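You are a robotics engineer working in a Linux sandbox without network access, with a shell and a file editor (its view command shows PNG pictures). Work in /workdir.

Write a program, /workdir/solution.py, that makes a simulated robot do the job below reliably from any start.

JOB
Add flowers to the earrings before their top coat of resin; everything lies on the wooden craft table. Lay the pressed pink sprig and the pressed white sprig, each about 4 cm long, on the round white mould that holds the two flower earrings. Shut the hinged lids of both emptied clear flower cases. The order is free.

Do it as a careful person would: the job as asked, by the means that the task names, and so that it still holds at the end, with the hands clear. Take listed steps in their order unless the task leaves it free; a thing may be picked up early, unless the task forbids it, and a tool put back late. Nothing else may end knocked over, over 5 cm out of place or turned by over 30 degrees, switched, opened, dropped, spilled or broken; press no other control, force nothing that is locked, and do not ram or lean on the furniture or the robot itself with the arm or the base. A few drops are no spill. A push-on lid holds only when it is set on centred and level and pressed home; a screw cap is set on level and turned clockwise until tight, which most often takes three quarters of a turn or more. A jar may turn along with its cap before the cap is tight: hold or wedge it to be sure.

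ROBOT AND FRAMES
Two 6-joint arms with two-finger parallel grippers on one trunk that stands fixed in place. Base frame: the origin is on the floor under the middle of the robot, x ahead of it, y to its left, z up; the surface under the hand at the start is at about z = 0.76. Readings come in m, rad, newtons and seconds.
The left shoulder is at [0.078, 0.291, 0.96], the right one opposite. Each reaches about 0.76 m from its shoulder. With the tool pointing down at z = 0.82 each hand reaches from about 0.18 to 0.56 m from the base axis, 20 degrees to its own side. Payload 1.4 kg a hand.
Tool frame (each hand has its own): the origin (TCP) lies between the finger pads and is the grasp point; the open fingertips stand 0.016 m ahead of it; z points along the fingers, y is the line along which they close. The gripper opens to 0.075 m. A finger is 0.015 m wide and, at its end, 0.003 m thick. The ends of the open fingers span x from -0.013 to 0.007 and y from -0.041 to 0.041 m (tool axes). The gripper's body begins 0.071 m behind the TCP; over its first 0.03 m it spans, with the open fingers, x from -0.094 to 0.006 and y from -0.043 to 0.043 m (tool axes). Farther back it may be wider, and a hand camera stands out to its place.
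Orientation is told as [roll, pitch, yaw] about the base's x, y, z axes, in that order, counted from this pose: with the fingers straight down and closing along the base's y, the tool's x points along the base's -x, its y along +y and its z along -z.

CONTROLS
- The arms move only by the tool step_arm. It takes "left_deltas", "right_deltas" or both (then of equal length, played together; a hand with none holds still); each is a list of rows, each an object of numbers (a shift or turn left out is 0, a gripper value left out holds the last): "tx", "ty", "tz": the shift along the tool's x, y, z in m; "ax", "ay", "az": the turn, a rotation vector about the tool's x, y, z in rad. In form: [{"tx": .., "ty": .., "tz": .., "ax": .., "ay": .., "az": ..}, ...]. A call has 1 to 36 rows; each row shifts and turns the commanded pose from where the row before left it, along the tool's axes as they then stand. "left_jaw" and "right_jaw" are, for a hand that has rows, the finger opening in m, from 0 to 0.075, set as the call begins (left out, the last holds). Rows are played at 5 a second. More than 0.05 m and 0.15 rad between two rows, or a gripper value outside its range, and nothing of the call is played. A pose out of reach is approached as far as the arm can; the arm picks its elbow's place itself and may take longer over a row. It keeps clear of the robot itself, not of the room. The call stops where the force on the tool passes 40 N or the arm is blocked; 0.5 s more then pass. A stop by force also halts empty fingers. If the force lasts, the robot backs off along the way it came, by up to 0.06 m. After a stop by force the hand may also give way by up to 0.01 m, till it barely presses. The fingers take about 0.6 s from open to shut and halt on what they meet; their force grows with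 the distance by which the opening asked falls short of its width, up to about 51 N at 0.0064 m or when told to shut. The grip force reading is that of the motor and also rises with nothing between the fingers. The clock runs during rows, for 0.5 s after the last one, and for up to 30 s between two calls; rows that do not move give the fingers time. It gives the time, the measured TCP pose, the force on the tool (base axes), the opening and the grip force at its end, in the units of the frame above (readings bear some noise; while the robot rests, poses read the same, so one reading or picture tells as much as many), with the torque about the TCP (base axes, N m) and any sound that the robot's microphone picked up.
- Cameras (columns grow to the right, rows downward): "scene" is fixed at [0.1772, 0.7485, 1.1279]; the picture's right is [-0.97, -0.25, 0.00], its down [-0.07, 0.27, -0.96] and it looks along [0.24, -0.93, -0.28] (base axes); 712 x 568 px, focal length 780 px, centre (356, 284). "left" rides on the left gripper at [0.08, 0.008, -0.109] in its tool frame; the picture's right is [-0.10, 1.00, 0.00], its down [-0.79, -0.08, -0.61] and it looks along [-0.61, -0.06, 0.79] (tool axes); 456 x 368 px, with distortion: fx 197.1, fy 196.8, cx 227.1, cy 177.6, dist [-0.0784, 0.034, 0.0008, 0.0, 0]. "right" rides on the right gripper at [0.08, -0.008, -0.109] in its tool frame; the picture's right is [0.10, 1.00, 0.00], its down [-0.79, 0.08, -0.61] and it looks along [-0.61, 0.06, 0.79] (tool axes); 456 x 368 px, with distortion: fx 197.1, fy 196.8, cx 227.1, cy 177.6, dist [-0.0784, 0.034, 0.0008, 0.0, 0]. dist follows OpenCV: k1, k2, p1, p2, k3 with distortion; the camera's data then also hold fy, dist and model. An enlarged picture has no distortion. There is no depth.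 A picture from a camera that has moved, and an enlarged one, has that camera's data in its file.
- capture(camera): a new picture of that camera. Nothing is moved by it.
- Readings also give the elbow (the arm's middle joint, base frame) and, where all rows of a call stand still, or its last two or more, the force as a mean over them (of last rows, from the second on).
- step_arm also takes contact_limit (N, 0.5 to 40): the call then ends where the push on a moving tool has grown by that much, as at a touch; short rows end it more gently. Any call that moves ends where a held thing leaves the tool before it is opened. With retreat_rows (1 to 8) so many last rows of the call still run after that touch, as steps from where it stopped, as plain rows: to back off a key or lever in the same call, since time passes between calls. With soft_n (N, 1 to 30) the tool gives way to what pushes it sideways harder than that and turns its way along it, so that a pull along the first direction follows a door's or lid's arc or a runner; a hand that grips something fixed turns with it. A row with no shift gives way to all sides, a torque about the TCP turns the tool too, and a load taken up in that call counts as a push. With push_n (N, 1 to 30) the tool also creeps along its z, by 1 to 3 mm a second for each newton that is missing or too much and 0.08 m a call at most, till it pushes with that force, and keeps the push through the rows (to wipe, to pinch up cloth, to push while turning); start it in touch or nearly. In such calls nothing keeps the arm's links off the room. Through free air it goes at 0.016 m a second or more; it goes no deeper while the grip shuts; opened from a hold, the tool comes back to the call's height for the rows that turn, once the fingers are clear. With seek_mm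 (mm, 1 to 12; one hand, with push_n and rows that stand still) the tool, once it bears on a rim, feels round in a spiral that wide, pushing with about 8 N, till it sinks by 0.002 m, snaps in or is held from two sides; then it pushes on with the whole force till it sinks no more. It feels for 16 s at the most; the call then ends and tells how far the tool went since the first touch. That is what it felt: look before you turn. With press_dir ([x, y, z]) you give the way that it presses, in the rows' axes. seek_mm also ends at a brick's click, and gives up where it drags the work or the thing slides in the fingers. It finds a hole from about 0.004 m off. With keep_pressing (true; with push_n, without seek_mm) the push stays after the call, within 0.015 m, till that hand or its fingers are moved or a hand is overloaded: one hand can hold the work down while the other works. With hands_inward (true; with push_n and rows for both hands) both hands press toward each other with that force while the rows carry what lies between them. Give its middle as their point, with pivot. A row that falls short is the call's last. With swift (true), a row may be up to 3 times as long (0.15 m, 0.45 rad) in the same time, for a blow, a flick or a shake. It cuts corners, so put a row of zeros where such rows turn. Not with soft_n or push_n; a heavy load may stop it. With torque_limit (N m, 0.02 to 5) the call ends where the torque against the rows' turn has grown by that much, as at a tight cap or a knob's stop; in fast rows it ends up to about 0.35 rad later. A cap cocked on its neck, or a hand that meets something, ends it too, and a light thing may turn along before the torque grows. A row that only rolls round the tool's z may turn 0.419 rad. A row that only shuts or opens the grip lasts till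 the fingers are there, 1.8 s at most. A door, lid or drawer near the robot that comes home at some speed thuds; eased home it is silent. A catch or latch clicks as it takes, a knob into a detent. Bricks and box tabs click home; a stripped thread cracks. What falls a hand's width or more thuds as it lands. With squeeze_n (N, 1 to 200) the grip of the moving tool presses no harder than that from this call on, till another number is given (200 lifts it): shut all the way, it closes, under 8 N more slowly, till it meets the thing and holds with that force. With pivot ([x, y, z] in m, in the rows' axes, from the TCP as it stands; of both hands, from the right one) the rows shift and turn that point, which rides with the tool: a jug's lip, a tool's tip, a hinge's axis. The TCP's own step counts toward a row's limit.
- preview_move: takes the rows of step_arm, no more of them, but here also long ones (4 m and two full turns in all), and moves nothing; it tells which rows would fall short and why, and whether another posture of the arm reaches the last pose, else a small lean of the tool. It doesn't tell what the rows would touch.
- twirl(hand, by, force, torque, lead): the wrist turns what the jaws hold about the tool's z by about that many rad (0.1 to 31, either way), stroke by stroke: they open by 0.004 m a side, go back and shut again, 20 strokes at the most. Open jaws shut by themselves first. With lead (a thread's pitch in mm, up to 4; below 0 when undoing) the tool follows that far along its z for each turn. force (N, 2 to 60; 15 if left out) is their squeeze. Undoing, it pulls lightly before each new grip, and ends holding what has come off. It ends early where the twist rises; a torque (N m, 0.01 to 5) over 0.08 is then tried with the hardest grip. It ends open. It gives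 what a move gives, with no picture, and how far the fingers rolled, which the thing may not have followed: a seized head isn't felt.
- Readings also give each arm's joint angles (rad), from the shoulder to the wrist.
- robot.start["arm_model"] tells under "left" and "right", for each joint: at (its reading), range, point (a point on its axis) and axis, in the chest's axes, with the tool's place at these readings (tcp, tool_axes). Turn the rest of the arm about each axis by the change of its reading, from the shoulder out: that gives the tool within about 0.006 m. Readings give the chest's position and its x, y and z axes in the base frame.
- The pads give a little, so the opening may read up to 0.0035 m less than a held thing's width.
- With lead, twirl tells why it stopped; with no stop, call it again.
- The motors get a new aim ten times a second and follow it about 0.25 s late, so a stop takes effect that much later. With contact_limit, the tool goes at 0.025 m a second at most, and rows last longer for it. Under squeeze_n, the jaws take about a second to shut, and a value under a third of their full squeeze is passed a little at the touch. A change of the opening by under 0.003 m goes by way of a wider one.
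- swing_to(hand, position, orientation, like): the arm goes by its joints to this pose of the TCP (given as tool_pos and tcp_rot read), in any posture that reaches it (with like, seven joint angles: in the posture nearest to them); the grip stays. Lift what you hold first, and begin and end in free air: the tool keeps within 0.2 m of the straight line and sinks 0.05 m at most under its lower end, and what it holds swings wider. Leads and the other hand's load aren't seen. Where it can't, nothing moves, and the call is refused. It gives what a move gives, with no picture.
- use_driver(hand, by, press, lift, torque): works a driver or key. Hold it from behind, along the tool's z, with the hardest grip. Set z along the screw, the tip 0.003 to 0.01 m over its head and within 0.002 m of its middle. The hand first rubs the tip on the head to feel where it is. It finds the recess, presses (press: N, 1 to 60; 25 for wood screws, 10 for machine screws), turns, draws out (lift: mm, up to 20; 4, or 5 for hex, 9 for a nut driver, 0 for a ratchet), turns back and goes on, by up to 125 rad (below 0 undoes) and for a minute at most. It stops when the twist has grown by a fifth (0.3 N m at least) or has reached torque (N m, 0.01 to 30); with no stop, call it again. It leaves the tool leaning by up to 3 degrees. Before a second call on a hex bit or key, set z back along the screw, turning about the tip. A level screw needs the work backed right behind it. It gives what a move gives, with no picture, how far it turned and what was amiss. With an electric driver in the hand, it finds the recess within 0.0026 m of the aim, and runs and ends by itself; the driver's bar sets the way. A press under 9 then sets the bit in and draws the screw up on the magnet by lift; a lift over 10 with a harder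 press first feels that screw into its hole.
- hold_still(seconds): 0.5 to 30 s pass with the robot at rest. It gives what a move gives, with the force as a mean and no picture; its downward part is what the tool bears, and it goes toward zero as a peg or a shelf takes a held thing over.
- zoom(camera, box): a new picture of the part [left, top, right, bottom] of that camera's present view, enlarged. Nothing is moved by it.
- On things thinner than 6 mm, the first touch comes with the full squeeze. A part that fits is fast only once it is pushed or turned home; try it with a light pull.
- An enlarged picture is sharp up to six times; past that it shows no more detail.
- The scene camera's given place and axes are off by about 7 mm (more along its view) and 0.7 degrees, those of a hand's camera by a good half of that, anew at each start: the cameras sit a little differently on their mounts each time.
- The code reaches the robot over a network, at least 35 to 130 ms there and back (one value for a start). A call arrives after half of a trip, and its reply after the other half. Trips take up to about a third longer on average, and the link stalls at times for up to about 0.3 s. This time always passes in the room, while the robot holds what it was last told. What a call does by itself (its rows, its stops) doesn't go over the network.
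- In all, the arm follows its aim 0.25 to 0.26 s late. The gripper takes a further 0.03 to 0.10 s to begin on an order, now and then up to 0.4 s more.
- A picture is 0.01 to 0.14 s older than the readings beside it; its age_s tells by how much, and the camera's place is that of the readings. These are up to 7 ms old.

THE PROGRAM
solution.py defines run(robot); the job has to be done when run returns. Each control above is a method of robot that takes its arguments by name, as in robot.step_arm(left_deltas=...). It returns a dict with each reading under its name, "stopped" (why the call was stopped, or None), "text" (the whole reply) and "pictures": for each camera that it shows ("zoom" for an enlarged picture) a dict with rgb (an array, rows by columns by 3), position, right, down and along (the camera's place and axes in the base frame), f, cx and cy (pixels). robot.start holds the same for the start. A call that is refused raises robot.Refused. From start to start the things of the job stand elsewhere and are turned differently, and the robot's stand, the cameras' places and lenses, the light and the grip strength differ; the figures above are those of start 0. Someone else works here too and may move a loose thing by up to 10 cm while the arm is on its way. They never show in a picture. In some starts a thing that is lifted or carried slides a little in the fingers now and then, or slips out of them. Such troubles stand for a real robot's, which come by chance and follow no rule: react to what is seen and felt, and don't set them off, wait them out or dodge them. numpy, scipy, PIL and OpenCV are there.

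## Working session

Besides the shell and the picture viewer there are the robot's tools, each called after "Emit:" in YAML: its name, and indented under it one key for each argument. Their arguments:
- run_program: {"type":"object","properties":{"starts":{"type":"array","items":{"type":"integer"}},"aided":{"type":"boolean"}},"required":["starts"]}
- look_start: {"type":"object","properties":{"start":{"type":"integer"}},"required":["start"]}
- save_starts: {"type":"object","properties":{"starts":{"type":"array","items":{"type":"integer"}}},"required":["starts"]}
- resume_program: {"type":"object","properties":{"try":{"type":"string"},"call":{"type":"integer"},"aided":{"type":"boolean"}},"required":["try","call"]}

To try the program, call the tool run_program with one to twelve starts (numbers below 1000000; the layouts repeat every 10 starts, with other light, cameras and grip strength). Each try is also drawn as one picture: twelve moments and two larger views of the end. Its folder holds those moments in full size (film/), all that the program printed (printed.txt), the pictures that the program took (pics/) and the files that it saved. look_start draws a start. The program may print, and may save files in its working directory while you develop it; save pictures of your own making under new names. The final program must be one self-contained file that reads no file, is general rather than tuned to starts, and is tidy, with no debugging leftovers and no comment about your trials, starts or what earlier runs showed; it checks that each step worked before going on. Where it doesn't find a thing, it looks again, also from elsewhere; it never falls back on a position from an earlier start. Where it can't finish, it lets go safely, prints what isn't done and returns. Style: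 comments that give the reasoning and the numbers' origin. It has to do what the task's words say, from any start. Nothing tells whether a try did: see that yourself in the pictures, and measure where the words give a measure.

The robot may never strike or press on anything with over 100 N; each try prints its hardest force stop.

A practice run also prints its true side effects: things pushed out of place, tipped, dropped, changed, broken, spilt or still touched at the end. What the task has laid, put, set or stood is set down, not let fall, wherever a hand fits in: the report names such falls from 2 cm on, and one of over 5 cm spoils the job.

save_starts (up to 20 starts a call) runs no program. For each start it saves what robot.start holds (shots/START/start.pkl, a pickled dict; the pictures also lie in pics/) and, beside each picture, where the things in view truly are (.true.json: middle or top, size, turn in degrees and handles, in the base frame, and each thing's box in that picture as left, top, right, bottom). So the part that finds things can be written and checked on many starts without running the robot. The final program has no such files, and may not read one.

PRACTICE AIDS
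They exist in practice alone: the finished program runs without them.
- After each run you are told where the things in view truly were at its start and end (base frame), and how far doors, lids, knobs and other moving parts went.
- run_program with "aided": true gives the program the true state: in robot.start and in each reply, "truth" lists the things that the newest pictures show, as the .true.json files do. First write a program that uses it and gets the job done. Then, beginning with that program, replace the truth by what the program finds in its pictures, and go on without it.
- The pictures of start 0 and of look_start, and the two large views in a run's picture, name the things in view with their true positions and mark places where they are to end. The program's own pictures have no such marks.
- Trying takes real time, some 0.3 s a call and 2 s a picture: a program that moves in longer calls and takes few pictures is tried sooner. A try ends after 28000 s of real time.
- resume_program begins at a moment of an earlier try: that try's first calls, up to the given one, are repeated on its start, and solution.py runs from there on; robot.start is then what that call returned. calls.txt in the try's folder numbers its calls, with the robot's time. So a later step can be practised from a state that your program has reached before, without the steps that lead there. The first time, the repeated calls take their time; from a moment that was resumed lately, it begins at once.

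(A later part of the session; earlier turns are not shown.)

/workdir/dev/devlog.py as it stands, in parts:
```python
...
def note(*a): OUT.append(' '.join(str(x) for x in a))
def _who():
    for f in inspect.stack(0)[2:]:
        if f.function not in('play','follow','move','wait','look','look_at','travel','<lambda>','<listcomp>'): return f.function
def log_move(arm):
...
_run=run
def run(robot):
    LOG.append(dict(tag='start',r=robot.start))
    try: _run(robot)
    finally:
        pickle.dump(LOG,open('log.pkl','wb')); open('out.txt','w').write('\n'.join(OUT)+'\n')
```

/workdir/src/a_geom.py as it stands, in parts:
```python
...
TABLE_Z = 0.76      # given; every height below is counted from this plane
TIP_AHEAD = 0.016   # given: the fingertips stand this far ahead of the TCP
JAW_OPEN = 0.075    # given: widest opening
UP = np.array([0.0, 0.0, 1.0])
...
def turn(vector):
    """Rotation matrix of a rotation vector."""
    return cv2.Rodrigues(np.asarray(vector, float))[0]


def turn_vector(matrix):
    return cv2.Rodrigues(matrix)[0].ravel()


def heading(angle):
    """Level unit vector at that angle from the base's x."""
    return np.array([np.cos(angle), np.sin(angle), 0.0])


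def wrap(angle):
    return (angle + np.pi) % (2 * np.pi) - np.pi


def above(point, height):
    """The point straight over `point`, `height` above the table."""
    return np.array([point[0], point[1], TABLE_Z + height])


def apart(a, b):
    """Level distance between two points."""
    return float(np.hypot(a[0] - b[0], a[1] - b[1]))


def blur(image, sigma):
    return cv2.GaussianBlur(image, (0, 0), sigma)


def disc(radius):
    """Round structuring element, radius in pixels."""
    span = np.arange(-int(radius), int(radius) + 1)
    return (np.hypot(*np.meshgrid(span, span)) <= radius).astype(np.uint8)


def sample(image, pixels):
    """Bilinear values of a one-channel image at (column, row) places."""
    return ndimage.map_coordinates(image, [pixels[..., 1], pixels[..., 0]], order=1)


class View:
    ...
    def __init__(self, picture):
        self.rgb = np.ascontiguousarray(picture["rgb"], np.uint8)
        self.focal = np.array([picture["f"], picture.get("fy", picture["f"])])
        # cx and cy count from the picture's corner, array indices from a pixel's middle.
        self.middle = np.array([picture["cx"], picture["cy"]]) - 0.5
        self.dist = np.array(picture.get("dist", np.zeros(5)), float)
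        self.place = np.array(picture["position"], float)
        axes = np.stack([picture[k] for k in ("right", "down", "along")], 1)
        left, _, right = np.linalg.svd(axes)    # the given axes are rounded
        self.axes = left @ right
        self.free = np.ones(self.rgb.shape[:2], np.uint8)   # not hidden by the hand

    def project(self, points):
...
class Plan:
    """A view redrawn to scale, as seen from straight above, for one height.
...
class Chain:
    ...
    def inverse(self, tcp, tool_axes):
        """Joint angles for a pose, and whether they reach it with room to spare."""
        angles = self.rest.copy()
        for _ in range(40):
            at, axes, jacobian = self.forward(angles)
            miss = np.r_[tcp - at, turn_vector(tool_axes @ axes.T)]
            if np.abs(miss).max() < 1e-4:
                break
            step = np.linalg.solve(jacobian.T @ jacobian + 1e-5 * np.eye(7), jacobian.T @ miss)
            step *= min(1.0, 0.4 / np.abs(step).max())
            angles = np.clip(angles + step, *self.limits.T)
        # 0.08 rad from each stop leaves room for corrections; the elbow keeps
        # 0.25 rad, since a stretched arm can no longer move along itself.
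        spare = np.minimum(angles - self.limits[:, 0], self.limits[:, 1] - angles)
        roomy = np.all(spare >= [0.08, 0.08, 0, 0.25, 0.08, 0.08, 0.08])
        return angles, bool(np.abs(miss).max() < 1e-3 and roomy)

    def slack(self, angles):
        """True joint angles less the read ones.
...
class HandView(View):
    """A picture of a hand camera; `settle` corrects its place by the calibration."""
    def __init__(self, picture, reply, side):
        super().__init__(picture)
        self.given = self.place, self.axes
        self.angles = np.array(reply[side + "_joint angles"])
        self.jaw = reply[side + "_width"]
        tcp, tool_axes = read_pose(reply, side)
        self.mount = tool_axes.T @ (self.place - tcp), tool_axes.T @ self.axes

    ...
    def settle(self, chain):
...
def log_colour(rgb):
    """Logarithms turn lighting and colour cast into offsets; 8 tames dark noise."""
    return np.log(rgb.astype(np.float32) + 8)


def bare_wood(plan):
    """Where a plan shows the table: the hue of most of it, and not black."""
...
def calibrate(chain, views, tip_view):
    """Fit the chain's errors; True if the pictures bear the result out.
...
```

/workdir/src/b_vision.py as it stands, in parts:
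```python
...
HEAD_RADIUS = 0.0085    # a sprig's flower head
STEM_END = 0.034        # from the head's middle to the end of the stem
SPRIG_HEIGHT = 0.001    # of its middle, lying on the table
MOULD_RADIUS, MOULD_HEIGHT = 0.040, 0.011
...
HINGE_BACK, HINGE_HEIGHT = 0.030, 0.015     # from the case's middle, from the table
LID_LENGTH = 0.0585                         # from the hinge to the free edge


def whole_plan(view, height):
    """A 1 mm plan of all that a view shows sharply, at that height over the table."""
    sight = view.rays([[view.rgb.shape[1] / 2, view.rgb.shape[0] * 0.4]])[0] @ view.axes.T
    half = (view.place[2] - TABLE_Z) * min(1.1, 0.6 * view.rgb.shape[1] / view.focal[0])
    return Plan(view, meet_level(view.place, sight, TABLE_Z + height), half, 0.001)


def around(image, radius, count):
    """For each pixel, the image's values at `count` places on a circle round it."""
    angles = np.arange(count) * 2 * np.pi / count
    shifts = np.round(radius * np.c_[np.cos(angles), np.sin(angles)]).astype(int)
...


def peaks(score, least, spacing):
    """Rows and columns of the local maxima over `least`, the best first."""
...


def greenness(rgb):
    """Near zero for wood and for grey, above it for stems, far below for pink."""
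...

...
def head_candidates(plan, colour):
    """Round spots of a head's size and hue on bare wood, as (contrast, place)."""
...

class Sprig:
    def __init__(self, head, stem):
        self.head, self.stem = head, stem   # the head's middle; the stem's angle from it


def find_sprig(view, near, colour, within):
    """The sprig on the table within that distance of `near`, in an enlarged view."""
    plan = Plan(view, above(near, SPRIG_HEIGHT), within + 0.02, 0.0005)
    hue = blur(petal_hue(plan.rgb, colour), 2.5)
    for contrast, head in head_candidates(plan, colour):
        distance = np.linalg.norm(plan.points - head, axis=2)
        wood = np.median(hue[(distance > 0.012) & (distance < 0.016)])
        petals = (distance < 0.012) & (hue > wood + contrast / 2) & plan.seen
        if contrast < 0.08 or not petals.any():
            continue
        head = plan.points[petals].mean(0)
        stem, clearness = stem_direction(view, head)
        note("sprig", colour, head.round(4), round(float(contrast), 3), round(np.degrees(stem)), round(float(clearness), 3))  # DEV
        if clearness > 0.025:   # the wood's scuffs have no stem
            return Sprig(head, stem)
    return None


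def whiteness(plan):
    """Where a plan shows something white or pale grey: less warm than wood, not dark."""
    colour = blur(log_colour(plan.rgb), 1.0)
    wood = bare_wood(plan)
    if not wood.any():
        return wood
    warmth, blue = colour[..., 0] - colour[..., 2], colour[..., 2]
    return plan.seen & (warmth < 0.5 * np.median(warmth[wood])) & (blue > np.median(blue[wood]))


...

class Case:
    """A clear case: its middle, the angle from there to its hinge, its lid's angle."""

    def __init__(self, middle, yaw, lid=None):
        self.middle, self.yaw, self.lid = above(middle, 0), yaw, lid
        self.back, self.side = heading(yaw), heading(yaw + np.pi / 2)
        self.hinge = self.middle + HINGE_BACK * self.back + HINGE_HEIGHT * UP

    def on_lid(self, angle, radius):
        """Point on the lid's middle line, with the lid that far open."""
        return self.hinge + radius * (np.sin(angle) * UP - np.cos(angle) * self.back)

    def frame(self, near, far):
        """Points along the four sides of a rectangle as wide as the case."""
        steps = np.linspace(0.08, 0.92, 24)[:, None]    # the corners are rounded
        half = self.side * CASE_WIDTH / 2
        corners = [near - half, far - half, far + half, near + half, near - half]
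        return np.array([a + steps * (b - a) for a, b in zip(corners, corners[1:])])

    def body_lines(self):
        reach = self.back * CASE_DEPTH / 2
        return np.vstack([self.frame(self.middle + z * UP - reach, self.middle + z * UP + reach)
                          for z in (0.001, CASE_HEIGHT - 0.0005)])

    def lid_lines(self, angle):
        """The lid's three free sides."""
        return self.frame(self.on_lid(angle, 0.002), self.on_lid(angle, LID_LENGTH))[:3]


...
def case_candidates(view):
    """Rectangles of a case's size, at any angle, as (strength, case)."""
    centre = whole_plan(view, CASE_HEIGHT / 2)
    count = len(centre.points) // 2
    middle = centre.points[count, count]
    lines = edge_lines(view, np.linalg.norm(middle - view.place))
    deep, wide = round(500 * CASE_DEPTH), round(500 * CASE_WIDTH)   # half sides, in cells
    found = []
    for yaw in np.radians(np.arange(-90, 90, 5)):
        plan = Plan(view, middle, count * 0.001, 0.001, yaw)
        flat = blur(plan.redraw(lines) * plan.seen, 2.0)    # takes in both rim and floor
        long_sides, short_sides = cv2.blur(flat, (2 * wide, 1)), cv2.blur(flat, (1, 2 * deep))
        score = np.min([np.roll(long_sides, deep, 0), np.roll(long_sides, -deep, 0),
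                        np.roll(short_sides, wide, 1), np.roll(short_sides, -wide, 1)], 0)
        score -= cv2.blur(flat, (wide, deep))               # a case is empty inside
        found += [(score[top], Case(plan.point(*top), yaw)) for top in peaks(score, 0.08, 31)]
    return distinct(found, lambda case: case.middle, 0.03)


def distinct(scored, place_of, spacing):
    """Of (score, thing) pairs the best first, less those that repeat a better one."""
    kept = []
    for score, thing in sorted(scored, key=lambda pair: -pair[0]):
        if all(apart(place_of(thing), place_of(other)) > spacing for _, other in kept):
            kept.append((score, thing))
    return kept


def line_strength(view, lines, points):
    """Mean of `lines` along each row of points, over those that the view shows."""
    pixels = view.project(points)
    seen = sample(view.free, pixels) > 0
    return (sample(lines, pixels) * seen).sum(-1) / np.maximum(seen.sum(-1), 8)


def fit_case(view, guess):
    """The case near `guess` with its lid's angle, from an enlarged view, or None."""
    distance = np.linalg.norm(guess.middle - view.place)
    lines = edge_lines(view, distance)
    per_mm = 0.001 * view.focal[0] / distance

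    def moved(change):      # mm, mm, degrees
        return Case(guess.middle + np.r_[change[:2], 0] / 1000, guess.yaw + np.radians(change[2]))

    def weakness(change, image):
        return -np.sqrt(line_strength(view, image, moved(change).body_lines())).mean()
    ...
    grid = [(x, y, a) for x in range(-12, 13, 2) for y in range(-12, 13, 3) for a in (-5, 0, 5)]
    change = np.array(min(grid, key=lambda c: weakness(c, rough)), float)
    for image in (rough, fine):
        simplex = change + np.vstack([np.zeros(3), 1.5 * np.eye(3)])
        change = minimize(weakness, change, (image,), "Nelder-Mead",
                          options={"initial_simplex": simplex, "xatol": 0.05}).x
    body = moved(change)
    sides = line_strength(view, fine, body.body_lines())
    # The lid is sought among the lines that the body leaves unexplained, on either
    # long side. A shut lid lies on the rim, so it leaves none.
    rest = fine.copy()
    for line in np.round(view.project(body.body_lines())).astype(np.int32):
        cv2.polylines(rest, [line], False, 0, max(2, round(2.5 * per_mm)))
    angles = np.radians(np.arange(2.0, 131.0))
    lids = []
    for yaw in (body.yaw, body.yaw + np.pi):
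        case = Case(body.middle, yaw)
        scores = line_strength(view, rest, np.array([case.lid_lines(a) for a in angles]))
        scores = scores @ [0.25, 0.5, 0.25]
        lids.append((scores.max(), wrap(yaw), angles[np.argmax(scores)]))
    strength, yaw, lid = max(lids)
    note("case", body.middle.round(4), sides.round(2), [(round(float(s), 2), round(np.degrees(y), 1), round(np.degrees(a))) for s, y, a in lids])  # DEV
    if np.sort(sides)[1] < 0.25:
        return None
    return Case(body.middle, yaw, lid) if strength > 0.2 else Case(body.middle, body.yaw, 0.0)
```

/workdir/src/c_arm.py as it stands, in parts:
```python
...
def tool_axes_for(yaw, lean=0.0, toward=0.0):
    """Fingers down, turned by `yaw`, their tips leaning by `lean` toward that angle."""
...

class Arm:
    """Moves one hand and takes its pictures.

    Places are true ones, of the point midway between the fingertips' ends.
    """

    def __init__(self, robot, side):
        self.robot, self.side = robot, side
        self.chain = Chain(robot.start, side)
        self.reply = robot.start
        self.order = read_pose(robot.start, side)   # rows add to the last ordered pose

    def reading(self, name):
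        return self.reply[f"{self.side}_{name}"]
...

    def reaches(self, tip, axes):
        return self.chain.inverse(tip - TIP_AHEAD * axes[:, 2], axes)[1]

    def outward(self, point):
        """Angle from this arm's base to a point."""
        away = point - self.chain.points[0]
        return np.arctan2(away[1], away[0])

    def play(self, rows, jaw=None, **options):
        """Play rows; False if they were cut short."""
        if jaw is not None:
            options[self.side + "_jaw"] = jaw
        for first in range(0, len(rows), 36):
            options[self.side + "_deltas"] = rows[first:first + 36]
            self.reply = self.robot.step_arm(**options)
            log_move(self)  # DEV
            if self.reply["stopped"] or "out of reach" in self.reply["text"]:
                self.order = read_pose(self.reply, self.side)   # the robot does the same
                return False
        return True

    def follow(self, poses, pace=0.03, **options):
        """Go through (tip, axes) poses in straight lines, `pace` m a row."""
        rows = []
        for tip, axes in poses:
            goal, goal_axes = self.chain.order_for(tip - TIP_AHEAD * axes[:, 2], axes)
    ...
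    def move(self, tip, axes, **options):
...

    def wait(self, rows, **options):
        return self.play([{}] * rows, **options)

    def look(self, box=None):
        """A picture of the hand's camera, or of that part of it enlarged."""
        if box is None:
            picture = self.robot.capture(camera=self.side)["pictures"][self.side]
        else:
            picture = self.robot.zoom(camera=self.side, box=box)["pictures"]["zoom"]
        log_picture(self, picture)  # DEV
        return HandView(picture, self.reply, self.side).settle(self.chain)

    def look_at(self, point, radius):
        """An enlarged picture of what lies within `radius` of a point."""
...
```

View /workdir/pics/a.png

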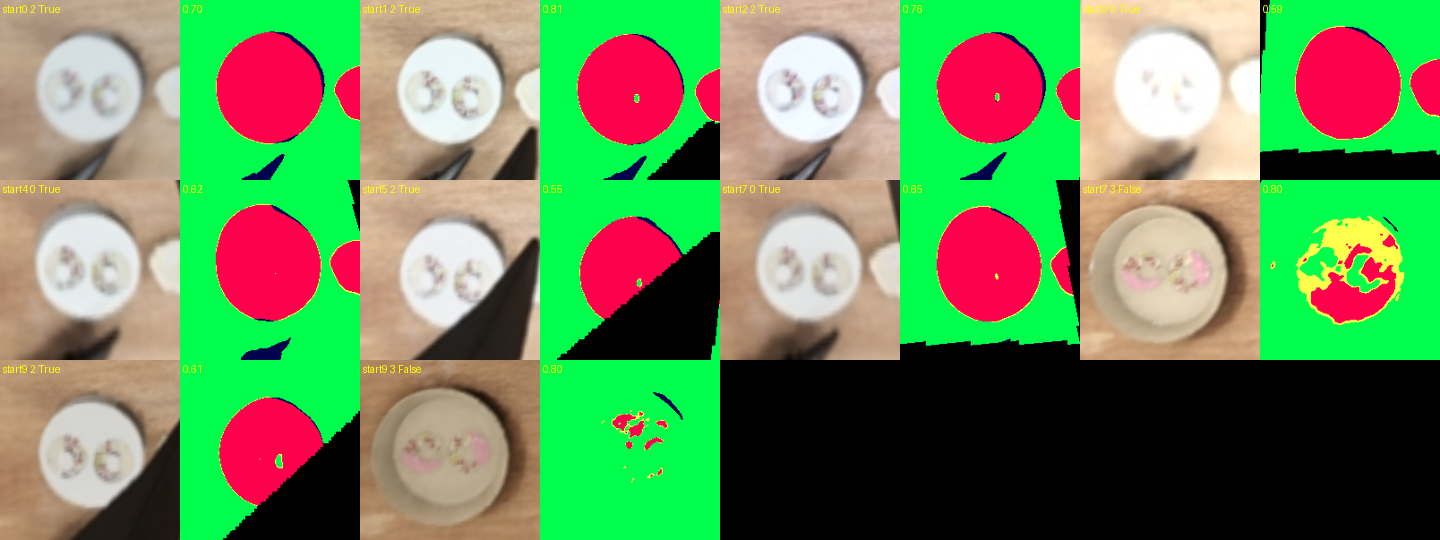

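```bash
cd /workdir && python3 - <<'E'
import re
p='src/b_vision.py';s=open(p).read()
a=s.index('class Sprig:');b=s.index('def find_sprig')
s=s[:a]+'''class Sprig:
    """A sprig: the middle of its head, and the angle at which the stem leaves it."""

    def __init__(self, place, stem=0.0):
        self.place, self.stem = place, stem
        self.end = place + STEM_END * heading(stem)

    def gap_to(self, points):
        """Level distance of points from its outline."""
        offsets = (points - self.place) * [1, 1, 0]
        along = np.clip(offsets @ heading(self.stem), 0, STEM_END)
        from_stem = np.linalg.norm(offsets - along[..., None] * heading(self.stem), axis=-1)
        return np.minimum(from_stem, np.linalg.norm(offsets, axis=-1) - HEAD_RADIUS)

    def lies_on(self, mould):
        return (apart(self.place, mould.place) < MOULD_RADIUS - HEAD_RADIUS
                and apart(self.end, mould.place) < MOULD_RADIUS)


def sprig_candidates(view, colour):
    plan = whole_plan(view, SPRIG_HEIGHT)
    return [(contrast, Sprig(head)) for contrast, head in head_candidates(plan, colour)]


'''+s[b:]
a=s.index('def whiteness');b=s.index('class Case')
s=s[:a]+'''def trace_sprig(view, expected, within, others):
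    """A sprig lying about as expected, found by its stem alone, or None.

    A white head hardly shows on the white mould, but the green stem does.
    """
    cell = 0.0004
    length = round((STEM_END - HEAD_RADIUS) / cell)
    best, found = 0.0, None
    for stem in expected.stem + np.radians(np.arange(-45, 46, 3)):
        to_middle = (HEAD_RADIUS + STEM_END) / 2 * heading(stem)
        plan = Plan(view, expected.place + to_middle, within + length * cell / 2, cell, stem)
        green = blur(greenness(plan.rgb), 1.0)
        ridge = green - np.maximum(np.roll(green, 4, 1), np.roll(green, -4, 1))
        ridge = np.clip(ridge / 0.06, 0, 1) * plan.seen
        for other in others:
            ridge[other.gap_to(plan.points) < 0.003] = 0
        ridge = cv2.dilate(ridge, np.ones((1, 3), np.uint8))    # the stem is a little bent
        share = cv2.blur(ridge, (1, length), borderType=cv2.BORDER_CONSTANT)
        top = np.unravel_index(np.argmax(share), share.shape)
        if share[top] > best:
            best, found = share[top], Sprig(plan.point(*top) - to_middle, stem)
    note("trace", round(float(best), 2), found and ((found.place - expected.place).round(4), round(np.degrees(found.stem - expected.stem))))  # DEV
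    return found if best > 0.6 else None


class Mould:
    def __init__(self, place):
        self.place = above(place, MOULD_HEIGHT)     # the middle of its top


def mould_candidates(view):
    """Discs of the mould's size that are far less warm than what lies round them.

    Size tells it from the palette and the teardrop mould, contrast from the beige
    dish that also holds two earrings. At half its height the outline of top and
    side is centred on its axis.
    """
    plan = whole_plan(view, MOULD_HEIGHT / 2)
    colour = blur(log_colour(plan.rgb), 1.5)
    cool = colour[..., 2] - colour[..., 0]
    inner, outer = MOULD_RADIUS / plan.cell - 4, MOULD_RADIUS / plan.cell + 4
    rim = around(cool, inner, 24) - around(cool, outer, 24)
    rim *= around(plan.seen, inner, 24) & around(plan.seen, outer, 24)
    # The weaker half of 24 sides counts, less five that neighbours may spoil.
    score = blur(np.sort(rim, 0)[5:12].mean(0), 1.5)
    return [(score[top], Mould(plan.point(*top))) for top in peaks(score, 0.1, 41)]


def rough_heights(plan):
    """Cautious heights of what a plan shows; there is no depth to measure them.

    The tall things within reach (resin bottle, its cap) are black and up to
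    0.05 m high; dishes, moulds and shut cases stay under 0.016 m.
    """
    wood = bare_wood(plan)
    if not wood.any():
        return np.full(wood.shape, TALL)
    light = blur(log_colour(plan.rgb).max(2), 1.0)
    green = blur(greenness(plan.rgb), 0.7)
    heights = np.where(wood, 0.0, LOW)
    heights[wood & (green > np.median(green[wood]) + 0.06)] = 2 * SPRIG_HEIGHT
    black = (light < np.median(light[wood]) - 1.0).astype(np.uint8)
    heights[cv2.morphologyEx(black, cv2.MORPH_OPEN, disc(3)) > 0] = TALL    # no thin shadows
    return heights


class Relief:
    """Heights round a place, from the newest view that shows each spot."""

    def __init__(self, views, centre, half, without=None):
        heights = TALL      # where none does
        for view in views:
            plan = Plan(view, above(centre, 0), half, 0.001)
            heights = np.where(plan.seen, rough_heights(plan), heights)
        if without is not None:
            heights[without.gap_to(plan.points) < 0.003] = 0
        self.corner, self.heights = plan.points[0, 0], heights.astype(np.float32)

    def widened(self, margin):
        """A function: the greatest height within `margin` of each of some points."""
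        heights = np.zeros_like(self.heights)
        for level in np.unique(self.heights):
            heights[ndimage.distance_transform_edt(self.heights < level) <= 1000 * margin] = level
        return lambda points: sample(heights, 1000 * (points - self.corner)[..., 1::-1])


'''+s[b:]
s=s.replace('LID_LENGTH = 0.0585                         # from the hinge to the free edge\n','LID_LENGTH = 0.0585                         # from the hinge to the free edge\nLOW, TALL = 0.016, 0.05                     # see rough_heights\n')
s=s.replace('self.middle, self.yaw, self.lid = above(middle, 0)','self.place, self.yaw, self.lid = above(place, 0)').replace('def __init__(self, middle, yaw, lid=None)','def __init__(self, place, yaw, lid=0.0)')
s=s.replace('self.middle','self.place').replace('guess.middle','guess.place').replace('body.middle','body.place')
s=s.replace('    return distinct(found, lambda case: case.middle, 0.03)\n','    return found\n')
a=s.index('def distinct');b=s.index('def line_strength');s=s[:a]+s[b:]
a=s.index('    # The lid is sought among')
s=s[:a]+'''    # The lid is sought among the lines that the body leaves unexplained, on either
    # long side. A shut lid lies on the rim, so it leaves none.
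    rest = fine.copy()
    either_way = [Case(body.place, body.yaw), Case(body.place, body.yaw + np.pi)]
    shut = [case.frame(case.hinge, case.on_lid(0, LID_LENGTH)) for case in either_way]
    for line in np.round(view.project(np.vstack([body.body_lines(), *shut]))).astype(np.int32):
        cv2.polylines(rest, [line], False, 0, max(2, round(3 * per_mm)))
    angles = np.radians(np.arange(10.0, 131.0))
    lids = []
    for case in either_way:
        scores = line_strength(view, rest, np.array([case.lid_lines(a) for a in angles]))
        scores = np.sqrt(scores[:, 1] * (scores[:, 0] + scores[:, 2]) / 2)
        lids.append((scores.max(), wrap(case.yaw), angles[np.argmax(scores)]))
    strength, yaw, lid = max(lids)
    note("case", body.place.round(4), sides.round(2), [(round(float(s), 2), round(float(np.degrees(y)), 1), round(np.degrees(a))) for s, y, a in lids])  # DEV
    if np.sort(sides)[1] < 0.25:
        return None
    return Case(body.place, yaw, lid) if strength > 0.3 else body


'''
open(p,'w').write(s)

p='src/a_geom.py';s=open(p).read()
s=s.replace('''        spare = np.minimum(angles - self.limits[:, 0], self.limits[:, 1] - angles)
        roomy = np.all(spare >= [0.08, 0.08, 0, 0.25, 0.08, 0.08, 0.08])
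''','''        both = np.array([angles, angles - self.slack(angles)])      # true and read
        spare = np.minimum(both - self.limits[:, 0], self.limits[:, 1] - both)
        roomy = np.all(spare >= [0.08, 0.08, 0, 0.25, 0.08, 0.08, 0.08])
''')
s=s.replace('''        self.jaw = reply[side + "_width"]
''','''        self.jaw = reply[side + "_width"]
        self.candidates = {}    # by kind of thing, once this view has been searched
''')
open(p,'w').write(s)

p='src/c_arm.py';s=open(p).read()
s=s.replace('''   # rows add to the last ordered pose
''','''   # rows add to the last ordered pose
        self.views = []                             # whole pictures, the newest last
''')
a=s.index('    def reaches');b=s.index('    def play')
s=s[:a]+'''    def outward(self, point):
        """Angle from this arm's base to a point."""
        away = point - self.chain.points[0]
        return np.arctan2(away[1], away[0])

    def distance(self, point):
        return apart(point, self.chain.points[0])

    def stance(self, point, yaw, offset=(0, 0, 0), most_lean=0.8):
        """The most upright (tip, axes) that brings a spot of the tool to a point, or None.

        `offset` is that spot, in tool axes from between the fingertips. Leaning
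        the fingers outward lengthens the arm's reach.
        """
        for lean in np.arange(0, most_lean + 0.01, 0.05):
            axes = tool_axes_for(yaw, lean, self.outward(point))
            tip = point - axes @ offset
            if self.chain.inverse(tip - TIP_AHEAD * axes[:, 2], axes)[1]:
                return tip, axes
        return None

'''+s[b:]
s=s.replace('''    def wait(self''','''    def nudge(self, shift):
        """Shift the ordered pose slowly, by a vector in base axes."""
        at, axes = self.order
        self.order = at + shift, axes
        count = int(np.linalg.norm(shift) / 0.012) + 1
        return self.play([dict(zip(("tx", "ty", "tz"), map(float, shift @ axes / count)))] * count)

    def ease_to(self, tip, axes):
        """Come down to a pose; friction stops the hand short, so order the rest again."""
        self.move(tip, axes, pace=0.01)
        for _ in range(3):
            miss = tip - self.pose()[0]
            if not 0.0015 < np.linalg.norm(miss) < 0.015:   # farther off, it is held up
                break
            self.nudge(0.8 * miss)
        return np.linalg.norm(tip - self.pose()[0]) < 0.004

    def bear_down(self, push, travel):
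        """Go on down till the hand has stayed `push` m behind; False if it never does.

        The joints give about 1 N a mm, which is a finer measure than the force reading.
        """
        start, ordered = self.pose()[0][2], 0.0
        while True:
            sunk = start - self.pose()[0][2]
            if ordered - sunk >= push or sunk > travel:
                return sunk <= travel
            step = min(0.005, push + 0.001 - (ordered - sunk))
            self.nudge(-step * UP)
            ordered += step

    def rise(self, height):
        """Straight up, if the fingertips are lower than that."""
        tip, axes = self.pose()
        if tip[2] < TABLE_Z + height - 0.015:
            self.move(above(tip, height), axes, pace=0.015)

    def wait(self''')
s=s.replace('''        return HandView(picture, self.reply, self.side).settle(self.chain)
''','''        view = HandView(picture, self.reply, self.side).settle(self.chain)
        if box is None:
            self.views.append(view)
        return view
''')
open(p,'w').write(s.rstrip('\n')+'\n\n\n')
E
cat > src/d_job.py <<'E'
# --------------------------------------------------------------- searching

SAFE_HEIGHT = 0.10      # open lids stand 0.07 m high, and the hand may sag by 0.01 m
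FARTHEST = 0.64         # from an arm's base: beyond this not even leaning fingers work

# Where the hand looks from: x, y toward its own side, height, yaw toward that side.
# They cover the arm's part of the table; the low, turned ones make the joints'
# errors differ from view to view, so that calibrate() can tell them apart.
LOOKOUTS = [(0.29, 0.32, 0.185, 0.0), (0.34, 0.20, 0.10, -1.3), (0.29, 0.10, 0.185, 0.0),
            (0.34, 0.22, 0.10, 1.3), (0.46, 0.28, 0.17, 0.0), (0.42, 0.11, 0.17, 0.0)]
# Added to them for the first round and for each further look from elsewhere.
ROUNDS = [(0, 0, 0, 0), (0.01, -0.07, 0, -0.4), (-0.02, 0.08, 0, 0.3)]


def lookout(arm, x, y, height, yaw):
    own_side = 1 if arm.side == "left" else -1
    arm.rise(SAFE_HEIGHT)
    arm.move(above((x, own_side * y), height), tool_axes_for(own_side * yaw), jaw=JAW_OPEN)


def park(arm):
    """High up in front of its own shoulder, clear of the work and of the other arm."""
    lookout(arm, *LOOKOUTS[0])


def get_bearings(arm):
    """Look the table over and calibrate the arm from those pictures."""
    for shift in ROUNDS:
        arm.views, close_ups = [], []
        for pose in LOOKOUTS:
            lookout(arm, *np.add(pose, shift))
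            arm.look()
            if len(close_ups) < 3:
                close_ups.append(arm.look([140, 100, 316, 220]))    # round the fingertips
        # Only the fingers are dark in all three, whatever lies behind them.
        close_ups[0].rgb = np.max([view.rgb for view in close_ups], 0)
        if calibrate(arm.chain, arm.views, close_ups[0]):
            return True
        arm.chain.errors = np.zeros_like(arm.chain.errors)
    return False


def hover(arm, point, height=SAFE_HEIGHT):
    """Hold the open hand so that its camera has a free view of a point."""
    yaw = arm.outward(point)
    # The arm is at ease from 0.24 to 0.50 m out; the camera sees 0.1 m either way.
    reach = np.clip(arm.distance(point), 0.24, 0.50)
    pose = arm.stance(above(arm.chain.points[0] + reach * heading(yaw), height), yaw)
    arm.rise(SAFE_HEIGHT)
    if pose:
        arm.move(*pose, jaw=JAW_OPEN)


def search(arm, kind, candidates_in, look_closer, skip=()):
    """The first candidate that a closer look bears out, or None.

    Things may have been moved since a picture was taken, so each visit adds a
    new one, and the table is looked over anew when the candidates run out.
    """
    for count, shift in enumerate([None] + ROUNDS):
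        if count:
            arm.views = []
            for pose in LOOKOUTS:
                lookout(arm, *np.add(pose, shift))
                arm.look()
        visited = list(skip)
        for _ in range(4):
            for view in arm.views:
                if kind not in view.candidates:
                    view.candidates[kind] = candidates_in(view)
            fresh = [(score, guess) for view in arm.views for score, guess in view.candidates[kind]
                     if arm.distance(guess.place) < FARTHEST
                     and all(apart(guess.place, other.place) > 0.02 for other in visited)]
            if not fresh:
                break
            guess = max(fresh, key=lambda pair: pair[0])[1]
            note("visit", kind, count, guess.place.round(3), round(float(max(f[0] for f in fresh)), 2))  # DEV
            thing = look_closer(guess)
            arm.look()
            if thing:
                return thing
            visited.append(guess)
    return None


# -------------------------------------------------------------------- lids

PUSH_RADIUS = 0.05      # from the hinge: long leverage, yet 8 mm inside the lid's edge
LID_TOP = 0.015         # a shut lid's height


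def look_at_case(arm, guess):
    hover(arm, guess.place, 0.13)
    # Case and open lid fit in 0.075 m round a point 0.025 m over its middle.
    return fit_case(arm.look_at(above(guess.place, 0.025), 0.075), guess)


def find_open_case(arm, skip):
    def look_closer(guess):
        case = look_at_case(arm, guess)
        return case if case and case.lid > 0 else None

    return search(arm, "case", case_candidates, look_closer, skip)


def lid_stroke(arm, case):
    """Poses that put a finger behind the lid and fold it down along its arc, or None.

    The hand stands crosswise and open, and its far finger's flat pad pushes:
    that reaches farthest with the fingers upright.
    """
    # The lid's stop is at 125 degrees; 0.02 m behind it leaves room for its edge.
    widest = np.clip(case.lid, np.radians(100), np.radians(125))
    behind = case.on_lid(widest, PUSH_RADIUS) + 0.02 * case.back
    arc = [case.on_lid(angle, PUSH_RADIUS) for angle in np.radians([100, 85, 65, 45, 25, 10, 2])]
    points = [above(behind, SAFE_HEIGHT + 0.01), behind] + arc
    strokes = [[arm.stance(point, case.yaw - way * np.pi / 2, (0, way * 0.039, 0))
                for point in points] for way in (1, -1)]
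    return min((poses for poses in strokes if all(poses)), default=None,
               key=lambda poses: sum(lean_of(axes) for _, axes in poses))


def fold_lid(arm, case):
    """One stroke; True if the finger came to bear on something a shut lid's height."""
    poses = lid_stroke(arm, case)
    if poses is None or not arm.move(*poses[0], jaw=JAW_OPEN):
        return False
    still = fit_case(arm.look_at(case.place, 0.065), case)
    if still and apart(still.place, case.place) > 0.008:
        return False
    if not arm.follow(poses[1:], pace=0.008):
        return False
    # The lid rests on its catch at about 3 degrees; 8 mm give the 5 N that shut it.
    touched = arm.bear_down(0.008, 0.014)
    tip, axes = arm.pose()
    finger = tip + 0.039 * axes[:, 1] * np.sign(axes[:, 1] @ case.back)
    note("pressed", touched, round(finger[2] - TABLE_Z, 4))  # DEV
    return touched and abs(finger[2] - TABLE_Z - LID_TOP) < 0.003


def shut_case(arm, case):
    """The case once its lid has been both felt and seen to be shut, else None."""
    felt = False
    for strokes in range(4):
        case = look_at_case(arm, case)
        if case is None or (felt and case.lid == 0):
            return case
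        if strokes < 3:
            felt = fold_lid(arm, case)
    return None


def shut_lids(arm):
    """Shut both cases; returns what is left undone."""
    shut = []
    for _ in range(3):
        cases = []
        while len(shut + cases) < 2 and (case := find_open_case(arm, shut + cases)):
            cases.append(case)
        # The nearer one first: the stroke ends in front of a case, where the
        # other's lid must not stand up any more.
        for case in sorted(cases, key=lambda case: case.place @ cases[0].back):
            if case := shut_case(arm, case):
                shut.append(case)
        if len(shut) == 2 or not cases:
            break
    return [] if len(shut) == 2 else [f"{2 - len(shut)} of the two lids not seen shut"]


# ------------------------------------------------------------------ sprigs

PAD = (0.001, 0, 0)     # the middle of the fingertips' flat ends, in tool axes
PINCH = 0.0145          # 1.5 mm under a head's width: 12 N at the gripper's 8 N a mm
LET_GO = 0.022          # 3 mm of room on each side of a head
CARRY_HEIGHT = 0.034    # over the low things, with 0.01 m for the hand's sag
CAMERA = (0.08, 0, -0.125)      # from the fingertips, in tool axes
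PLATFORM_EDGE = 0.16    # x of the front of the robot's own stand, as high as that camera


def finger_points(tip, axes, jaw):
    """Points along the fingers' undersides, which slope up toward the tool's -x."""
    back = np.linspace(-0.006, 0.06, 23)
    rise = np.maximum(back - 0.005, 0) * 0.85
    return np.vstack([tip + np.c_[-back, sign * (jaw / 2 + out * (0.003 + 0.25 * rise)), -rise] @ axes.T
                      for sign in (-1, 1) for out in (0, 1)])


def awkwardness(arm, tip, axes):
    """What speaks against a pose: lean, a wrung wrist, the camera near the stand."""
    wrung = abs(wrap(yaw_of(axes) - arm.outward(tip)))
    cramped = max(0.0, PLATFORM_EDGE + 0.04 - (tip + axes @ CAMERA)[0])
    return 20 * lean_of(axes) + 0.5 * wrung + 200 * cramped


def plan_grasp(arm, sprig, views):
    """(tip, axes, opening) to pinch the head across the stem, or None."""
    relief = Relief(views, sprig.place, 0.1, without=sprig)
    heights = [relief.widened(margin) for margin in (0.001, 0.004)]
    options = []
    for slant in np.radians([0, 15, -15, 30, -30]):     # beyond that a finger meets the stem
        for flip in (0, np.pi):
            pose = arm.stance(sprig.place - SPRIG_HEIGHT * UP, sprig.stem + flip + slant, PAD, 0.5)
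            for jaw in (0.032, 0.024) if pose else ():
                points = finger_points(*pose, jaw)
                bumps = sum(np.sum(height(points) > points[:, 2] - TABLE_Z + 0.001) for height in heights)
                # Fingertips at unequal heights would miss a head 2 mm thick.
                uneven = abs(pose[1][2, 1])
                cost = bumps + 3 * abs(slant) + 100 * uneven - 100 * jaw + awkwardness(arm, *pose)
                options.append((cost, *pose, jaw))
    note("grasps", sorted(round(float(o[0]), 1) for o in options)[:4])  # DEV
    return min(options, key=lambda option: option[0])[1:] if options else None


def holding(arm):
    """Empty fingers get to the ordered opening; a head keeps them wider."""
    return arm.reading("width") > PINCH + 0.0007


def pick_up(arm, sprig, look_again):
    """Pinch a sprig's head and lift it; False if it has moved or was not caught."""
    grasp = plan_grasp(arm, sprig, arm.views)
    if grasp is None:
        return False
    tip, axes, jaw = grasp
    note("grasp", round(np.degrees(wrap(yaw_of(axes) - arm.outward(tip)))), round(np.degrees(wrap(yaw_of(axes) - sprig.stem))), round(lean_of(axes), 2), jaw)  # DEV
    arm.move(*(arm.stance(above(tip, SAFE_HEIGHT), yaw_of(axes)) or (above(tip, SAFE_HEIGHT), axes)), jaw=0.04)
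    arm.move(tip + 0.025 * UP, axes, pace=0.02)
    seen = look_again(arm.look_at(sprig.place, 0.045), sprig)
    if seen is None or max(apart(seen.place, sprig.place), apart(seen.end, sprig.end)) > 0.008:
        return False
    tip = tip + seen.place - sprig.place
    arm.wait(1, jaw=jaw)
    # The fingertips must bear on the table to get a hold of so thin a thing.
    if not (arm.ease_to(tip + 0.004 * UP, axes) and arm.bear_down(0.005, 0.01)):
        return False
    note("at grasp", ((tip - arm.pose()[0]) @ axes * 1000).round(1))  # DEV
    arm.look_at(sprig.place, 0.04)  # DEV
    # Closed to an opening, the last 4 mm by themselves: a full squeeze shoots the head out.
    arm.wait(2, jaw=PINCH + 0.004)
    arm.wait(3, jaw=PINCH)
    if holding(arm):
        arm.move(above(tip, CARRY_HEIGHT), axes, pace=0.008)
    arm.look_at(arm.pose()[0], 0.04)  # DEV
    return holding(arm)


def plan_lay(arm, mould, twist, laid):
    """(tip, axes, sprig) to lay the held sprig beside the mould's middle, or None.

    `twist` is the stem's angle from the hand's yaw.
    """
    tall = Relief(arm.views, mould.place, 0.12).widened(0.004)
    now = wrap(yaw_of(arm.pose()[1]) - arm.outward(arm.pose()[0]))
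    options = []
    for wrist in np.radians(np.arange(-105, 106, 15)):
        yaw = arm.outward(mould.place) + wrist
        stem = yaw + twist
        # 0.014 m to either side puts a head on each earring, with a finger's room between.
        for aside in (0.014, -0.014):
            head = (mould.place + aside * heading(stem + np.pi / 2)
                    - (STEM_END - HEAD_RADIUS) / 2 * heading(stem))
            pose = arm.stance(head, yaw, PAD, 0.6)
            if pose is None or abs(wrist - now) > 2.6:  # so the short way round is the wrist's
                continue
            sprig = Sprig(head + SPRIG_HEIGHT * UP, stem)
            fingers = finger_points(*pose, LET_GO)
            bumps = np.sum((tall(fingers) > LOW + 0.001) & (fingers[:, 2] < TABLE_Z + TALL))
            low = np.vstack([fingers[fingers[:, 2] < head[2] + 0.004],
                             np.linspace(sprig.place, sprig.end, 12)])
            crowding = sum(max(0.0, 0.005 - other.gap_to(low).min()) for other in laid)
            cost = 0.3 * bumps + 2000 * crowding + awkwardness(arm, *pose)
            options.append((cost, *pose, sprig))
    note("lays", sorted(round(float(o[0]), 1) for o in options)[:4])  # DEV
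    return min(options, key=lambda option: option[0])[1:] if options else None


def plan_route(arm, start, goal):
    """A point on the way, and a height, to carry a sprig by.

    Low and over bare wood where that can be, so that a sprig that slips neither
    falls far nor lands among other things; over the tall things if need be.
    """
    middle = (start + goal) / 2
    relief = Relief(arm.views, middle, apart(start, goal) / 2 + 0.14)
    close, wide = relief.widened(0.02), relief.widened(0.04)    # the stem's reach, the hand's
    options = []
    for x in np.linspace(-0.1, 0.1, 9):
        for y in np.linspace(-0.1, 0.1, 9):
            via = middle + [x, y, 0]
            cost, blocked = 0.0, False
            for a, b in ((start, via), (via, goal)):
                points = np.linspace(a, b, 60)
                # What stands round the two ends was weighed when those were chosen.
                away = np.min([np.linalg.norm(points - end, axis=1) for end in (start, goal)], 0)
                blocked |= bool(np.any(wide(points[away > 0.04]) > LOW + 0.001))
                cost += apart(a, b) * (1 + 4 * np.mean(close(points) > 0.005))
            if via[0] >= min(start[0], goal[0]):    # no nearer to the robot's stand
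                options.append((blocked, cost, via))
    blocked, _, via = min(options, key=lambda option: option[:2])
    note("route", blocked, (via - middle).round(3))  # DEV
    return via, CARRY_HEIGHT + blocked * (TALL - LOW)


def see_mould(arm, guess):
    """The mould, if it shows near where it was."""
    near = [pair for pair in mould_candidates(arm.look_at(guess.place, 0.07))
            if apart(pair[1].place, guess.place) < 0.025]
    note("mould", [(round(float(s), 2), m.place.round(4)) for s, m in near])  # DEV
    return near[0][1] if near else None


def find_mould(arm):
    def look_closer(guess):
        hover(arm, guess.place)
        return see_mould(arm, guess)

    return search(arm, "mould", mould_candidates, look_closer)


def find_on_table(arm, colour):
    def look_closer(guess):
        hover(arm, guess.place)
        return find_sprig(arm.look_at(guess.place, 0.055), guess.place, colour, 0.02)

    return search(arm, colour, lambda view: sprig_candidates(view, colour), look_closer)


def set_down(arm, tip, axes):
    """Lower the held sprig till the fingertips all but touch, and open a little."""
    arm.ease_to(tip + 0.002 * UP, axes)
    note("release", holding(arm), ((arm.pose()[0] - tip) * 1000).round(1))  # DEV
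    arm.wait(4, jaw=LET_GO)
    arm.rise(SAFE_HEIGHT)


def lay_sprig(arm, colour, mould, laid):
    sprig = find_on_table(arm, colour)
    if sprig is None:
        return None
    if not pick_up(arm, sprig, lambda view, old: find_sprig(view, old.place, colour, 0.012)):
        arm.wait(3, jaw=0.026)
        return None
    start, axes = arm.pose()
    tip, lay_axes, expected = plan_lay(arm, mould, sprig.stem - yaw_of(axes), laid)
    note("lay", round(np.degrees(wrap(yaw_of(lay_axes) - arm.outward(tip)))), round(lean_of(lay_axes), 2))  # DEV
    via, height = plan_route(arm, above(start, 0), above(tip, 0))
    half_turned = turn(turn_vector(lay_axes @ axes.T) / 2) @ axes
    arm.follow([(above(start, height), axes), (above(via, height), half_turned),
                (above(tip, height), lay_axes)], pace=0.015)
    note("arrived", holding(arm))  # DEV
    see_mould(arm, mould)
    set_down(arm, tip, lay_axes)
    hover(arm, mould.place)
    return trace_sprig(arm.look_at(mould.place, 0.055), expected, 0.015, laid)


def lay_sprigs(arm):
    laid = {}
    for colour in ("pink", "white"):
        for _ in range(3):
            mould = find_mould(arm)
            if sprig := lay_sprig(arm, colour, mould, list(laid.values())):
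                laid[colour] = sprig
                break
    return [f"the {colour} sprig not seen on the mould" for colour in ("pink", "white")
            if colour not in laid]


def run(robot):
    left, right = Arm(robot, "left"), Arm(robot, "right")
    undone = []
    park(right)
    for arm, work in ((left, shut_lids), (right, lay_sprigs)):
        undone += work(arm) if get_bearings(arm) else ["no bearings"]
        park(arm)
    print("Not done: " + "; ".join(undone) if undone else "Done.")
E
python3 - <<'E'
p='/workdir/src/c_arm.py';s=open(p).read()
s=s.replace('''class Arm:''','''def yaw_of(axes):
    return np.arctan2(-axes[1, 0] - axes[0, 1], axes[1, 1] - axes[0, 0])


def lean_of(axes):
    return float(np.arccos(np.clip(-axes[2, 2], -1, 1)))


class Arm:''')
open(p,'w').write(s)
p='/workdir/dev/devlog.py';s=open(p).read()
s=s.replace("'travel',","'nudge','lookout',")
s=s.replace("    try: _run(robot)\n","    try: _run(robot)\n    except Exception:\n        import traceback;note(traceback.format_exc());raise\n")
open(p,'w').write(s)
E
cat > dev/mk.sh <<'E'
cd /workdir && cat src/[abcd]_*.py dev/devlog.py > solution.py && python3 -m py_compile solution.py && python3 --version
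E
sh dev/mk.sh; df -h /workdir | tail -1; nproc
```

```text
Python 3.13.15
/dev/vda        252G  1.8G   80G   3% /
2
```

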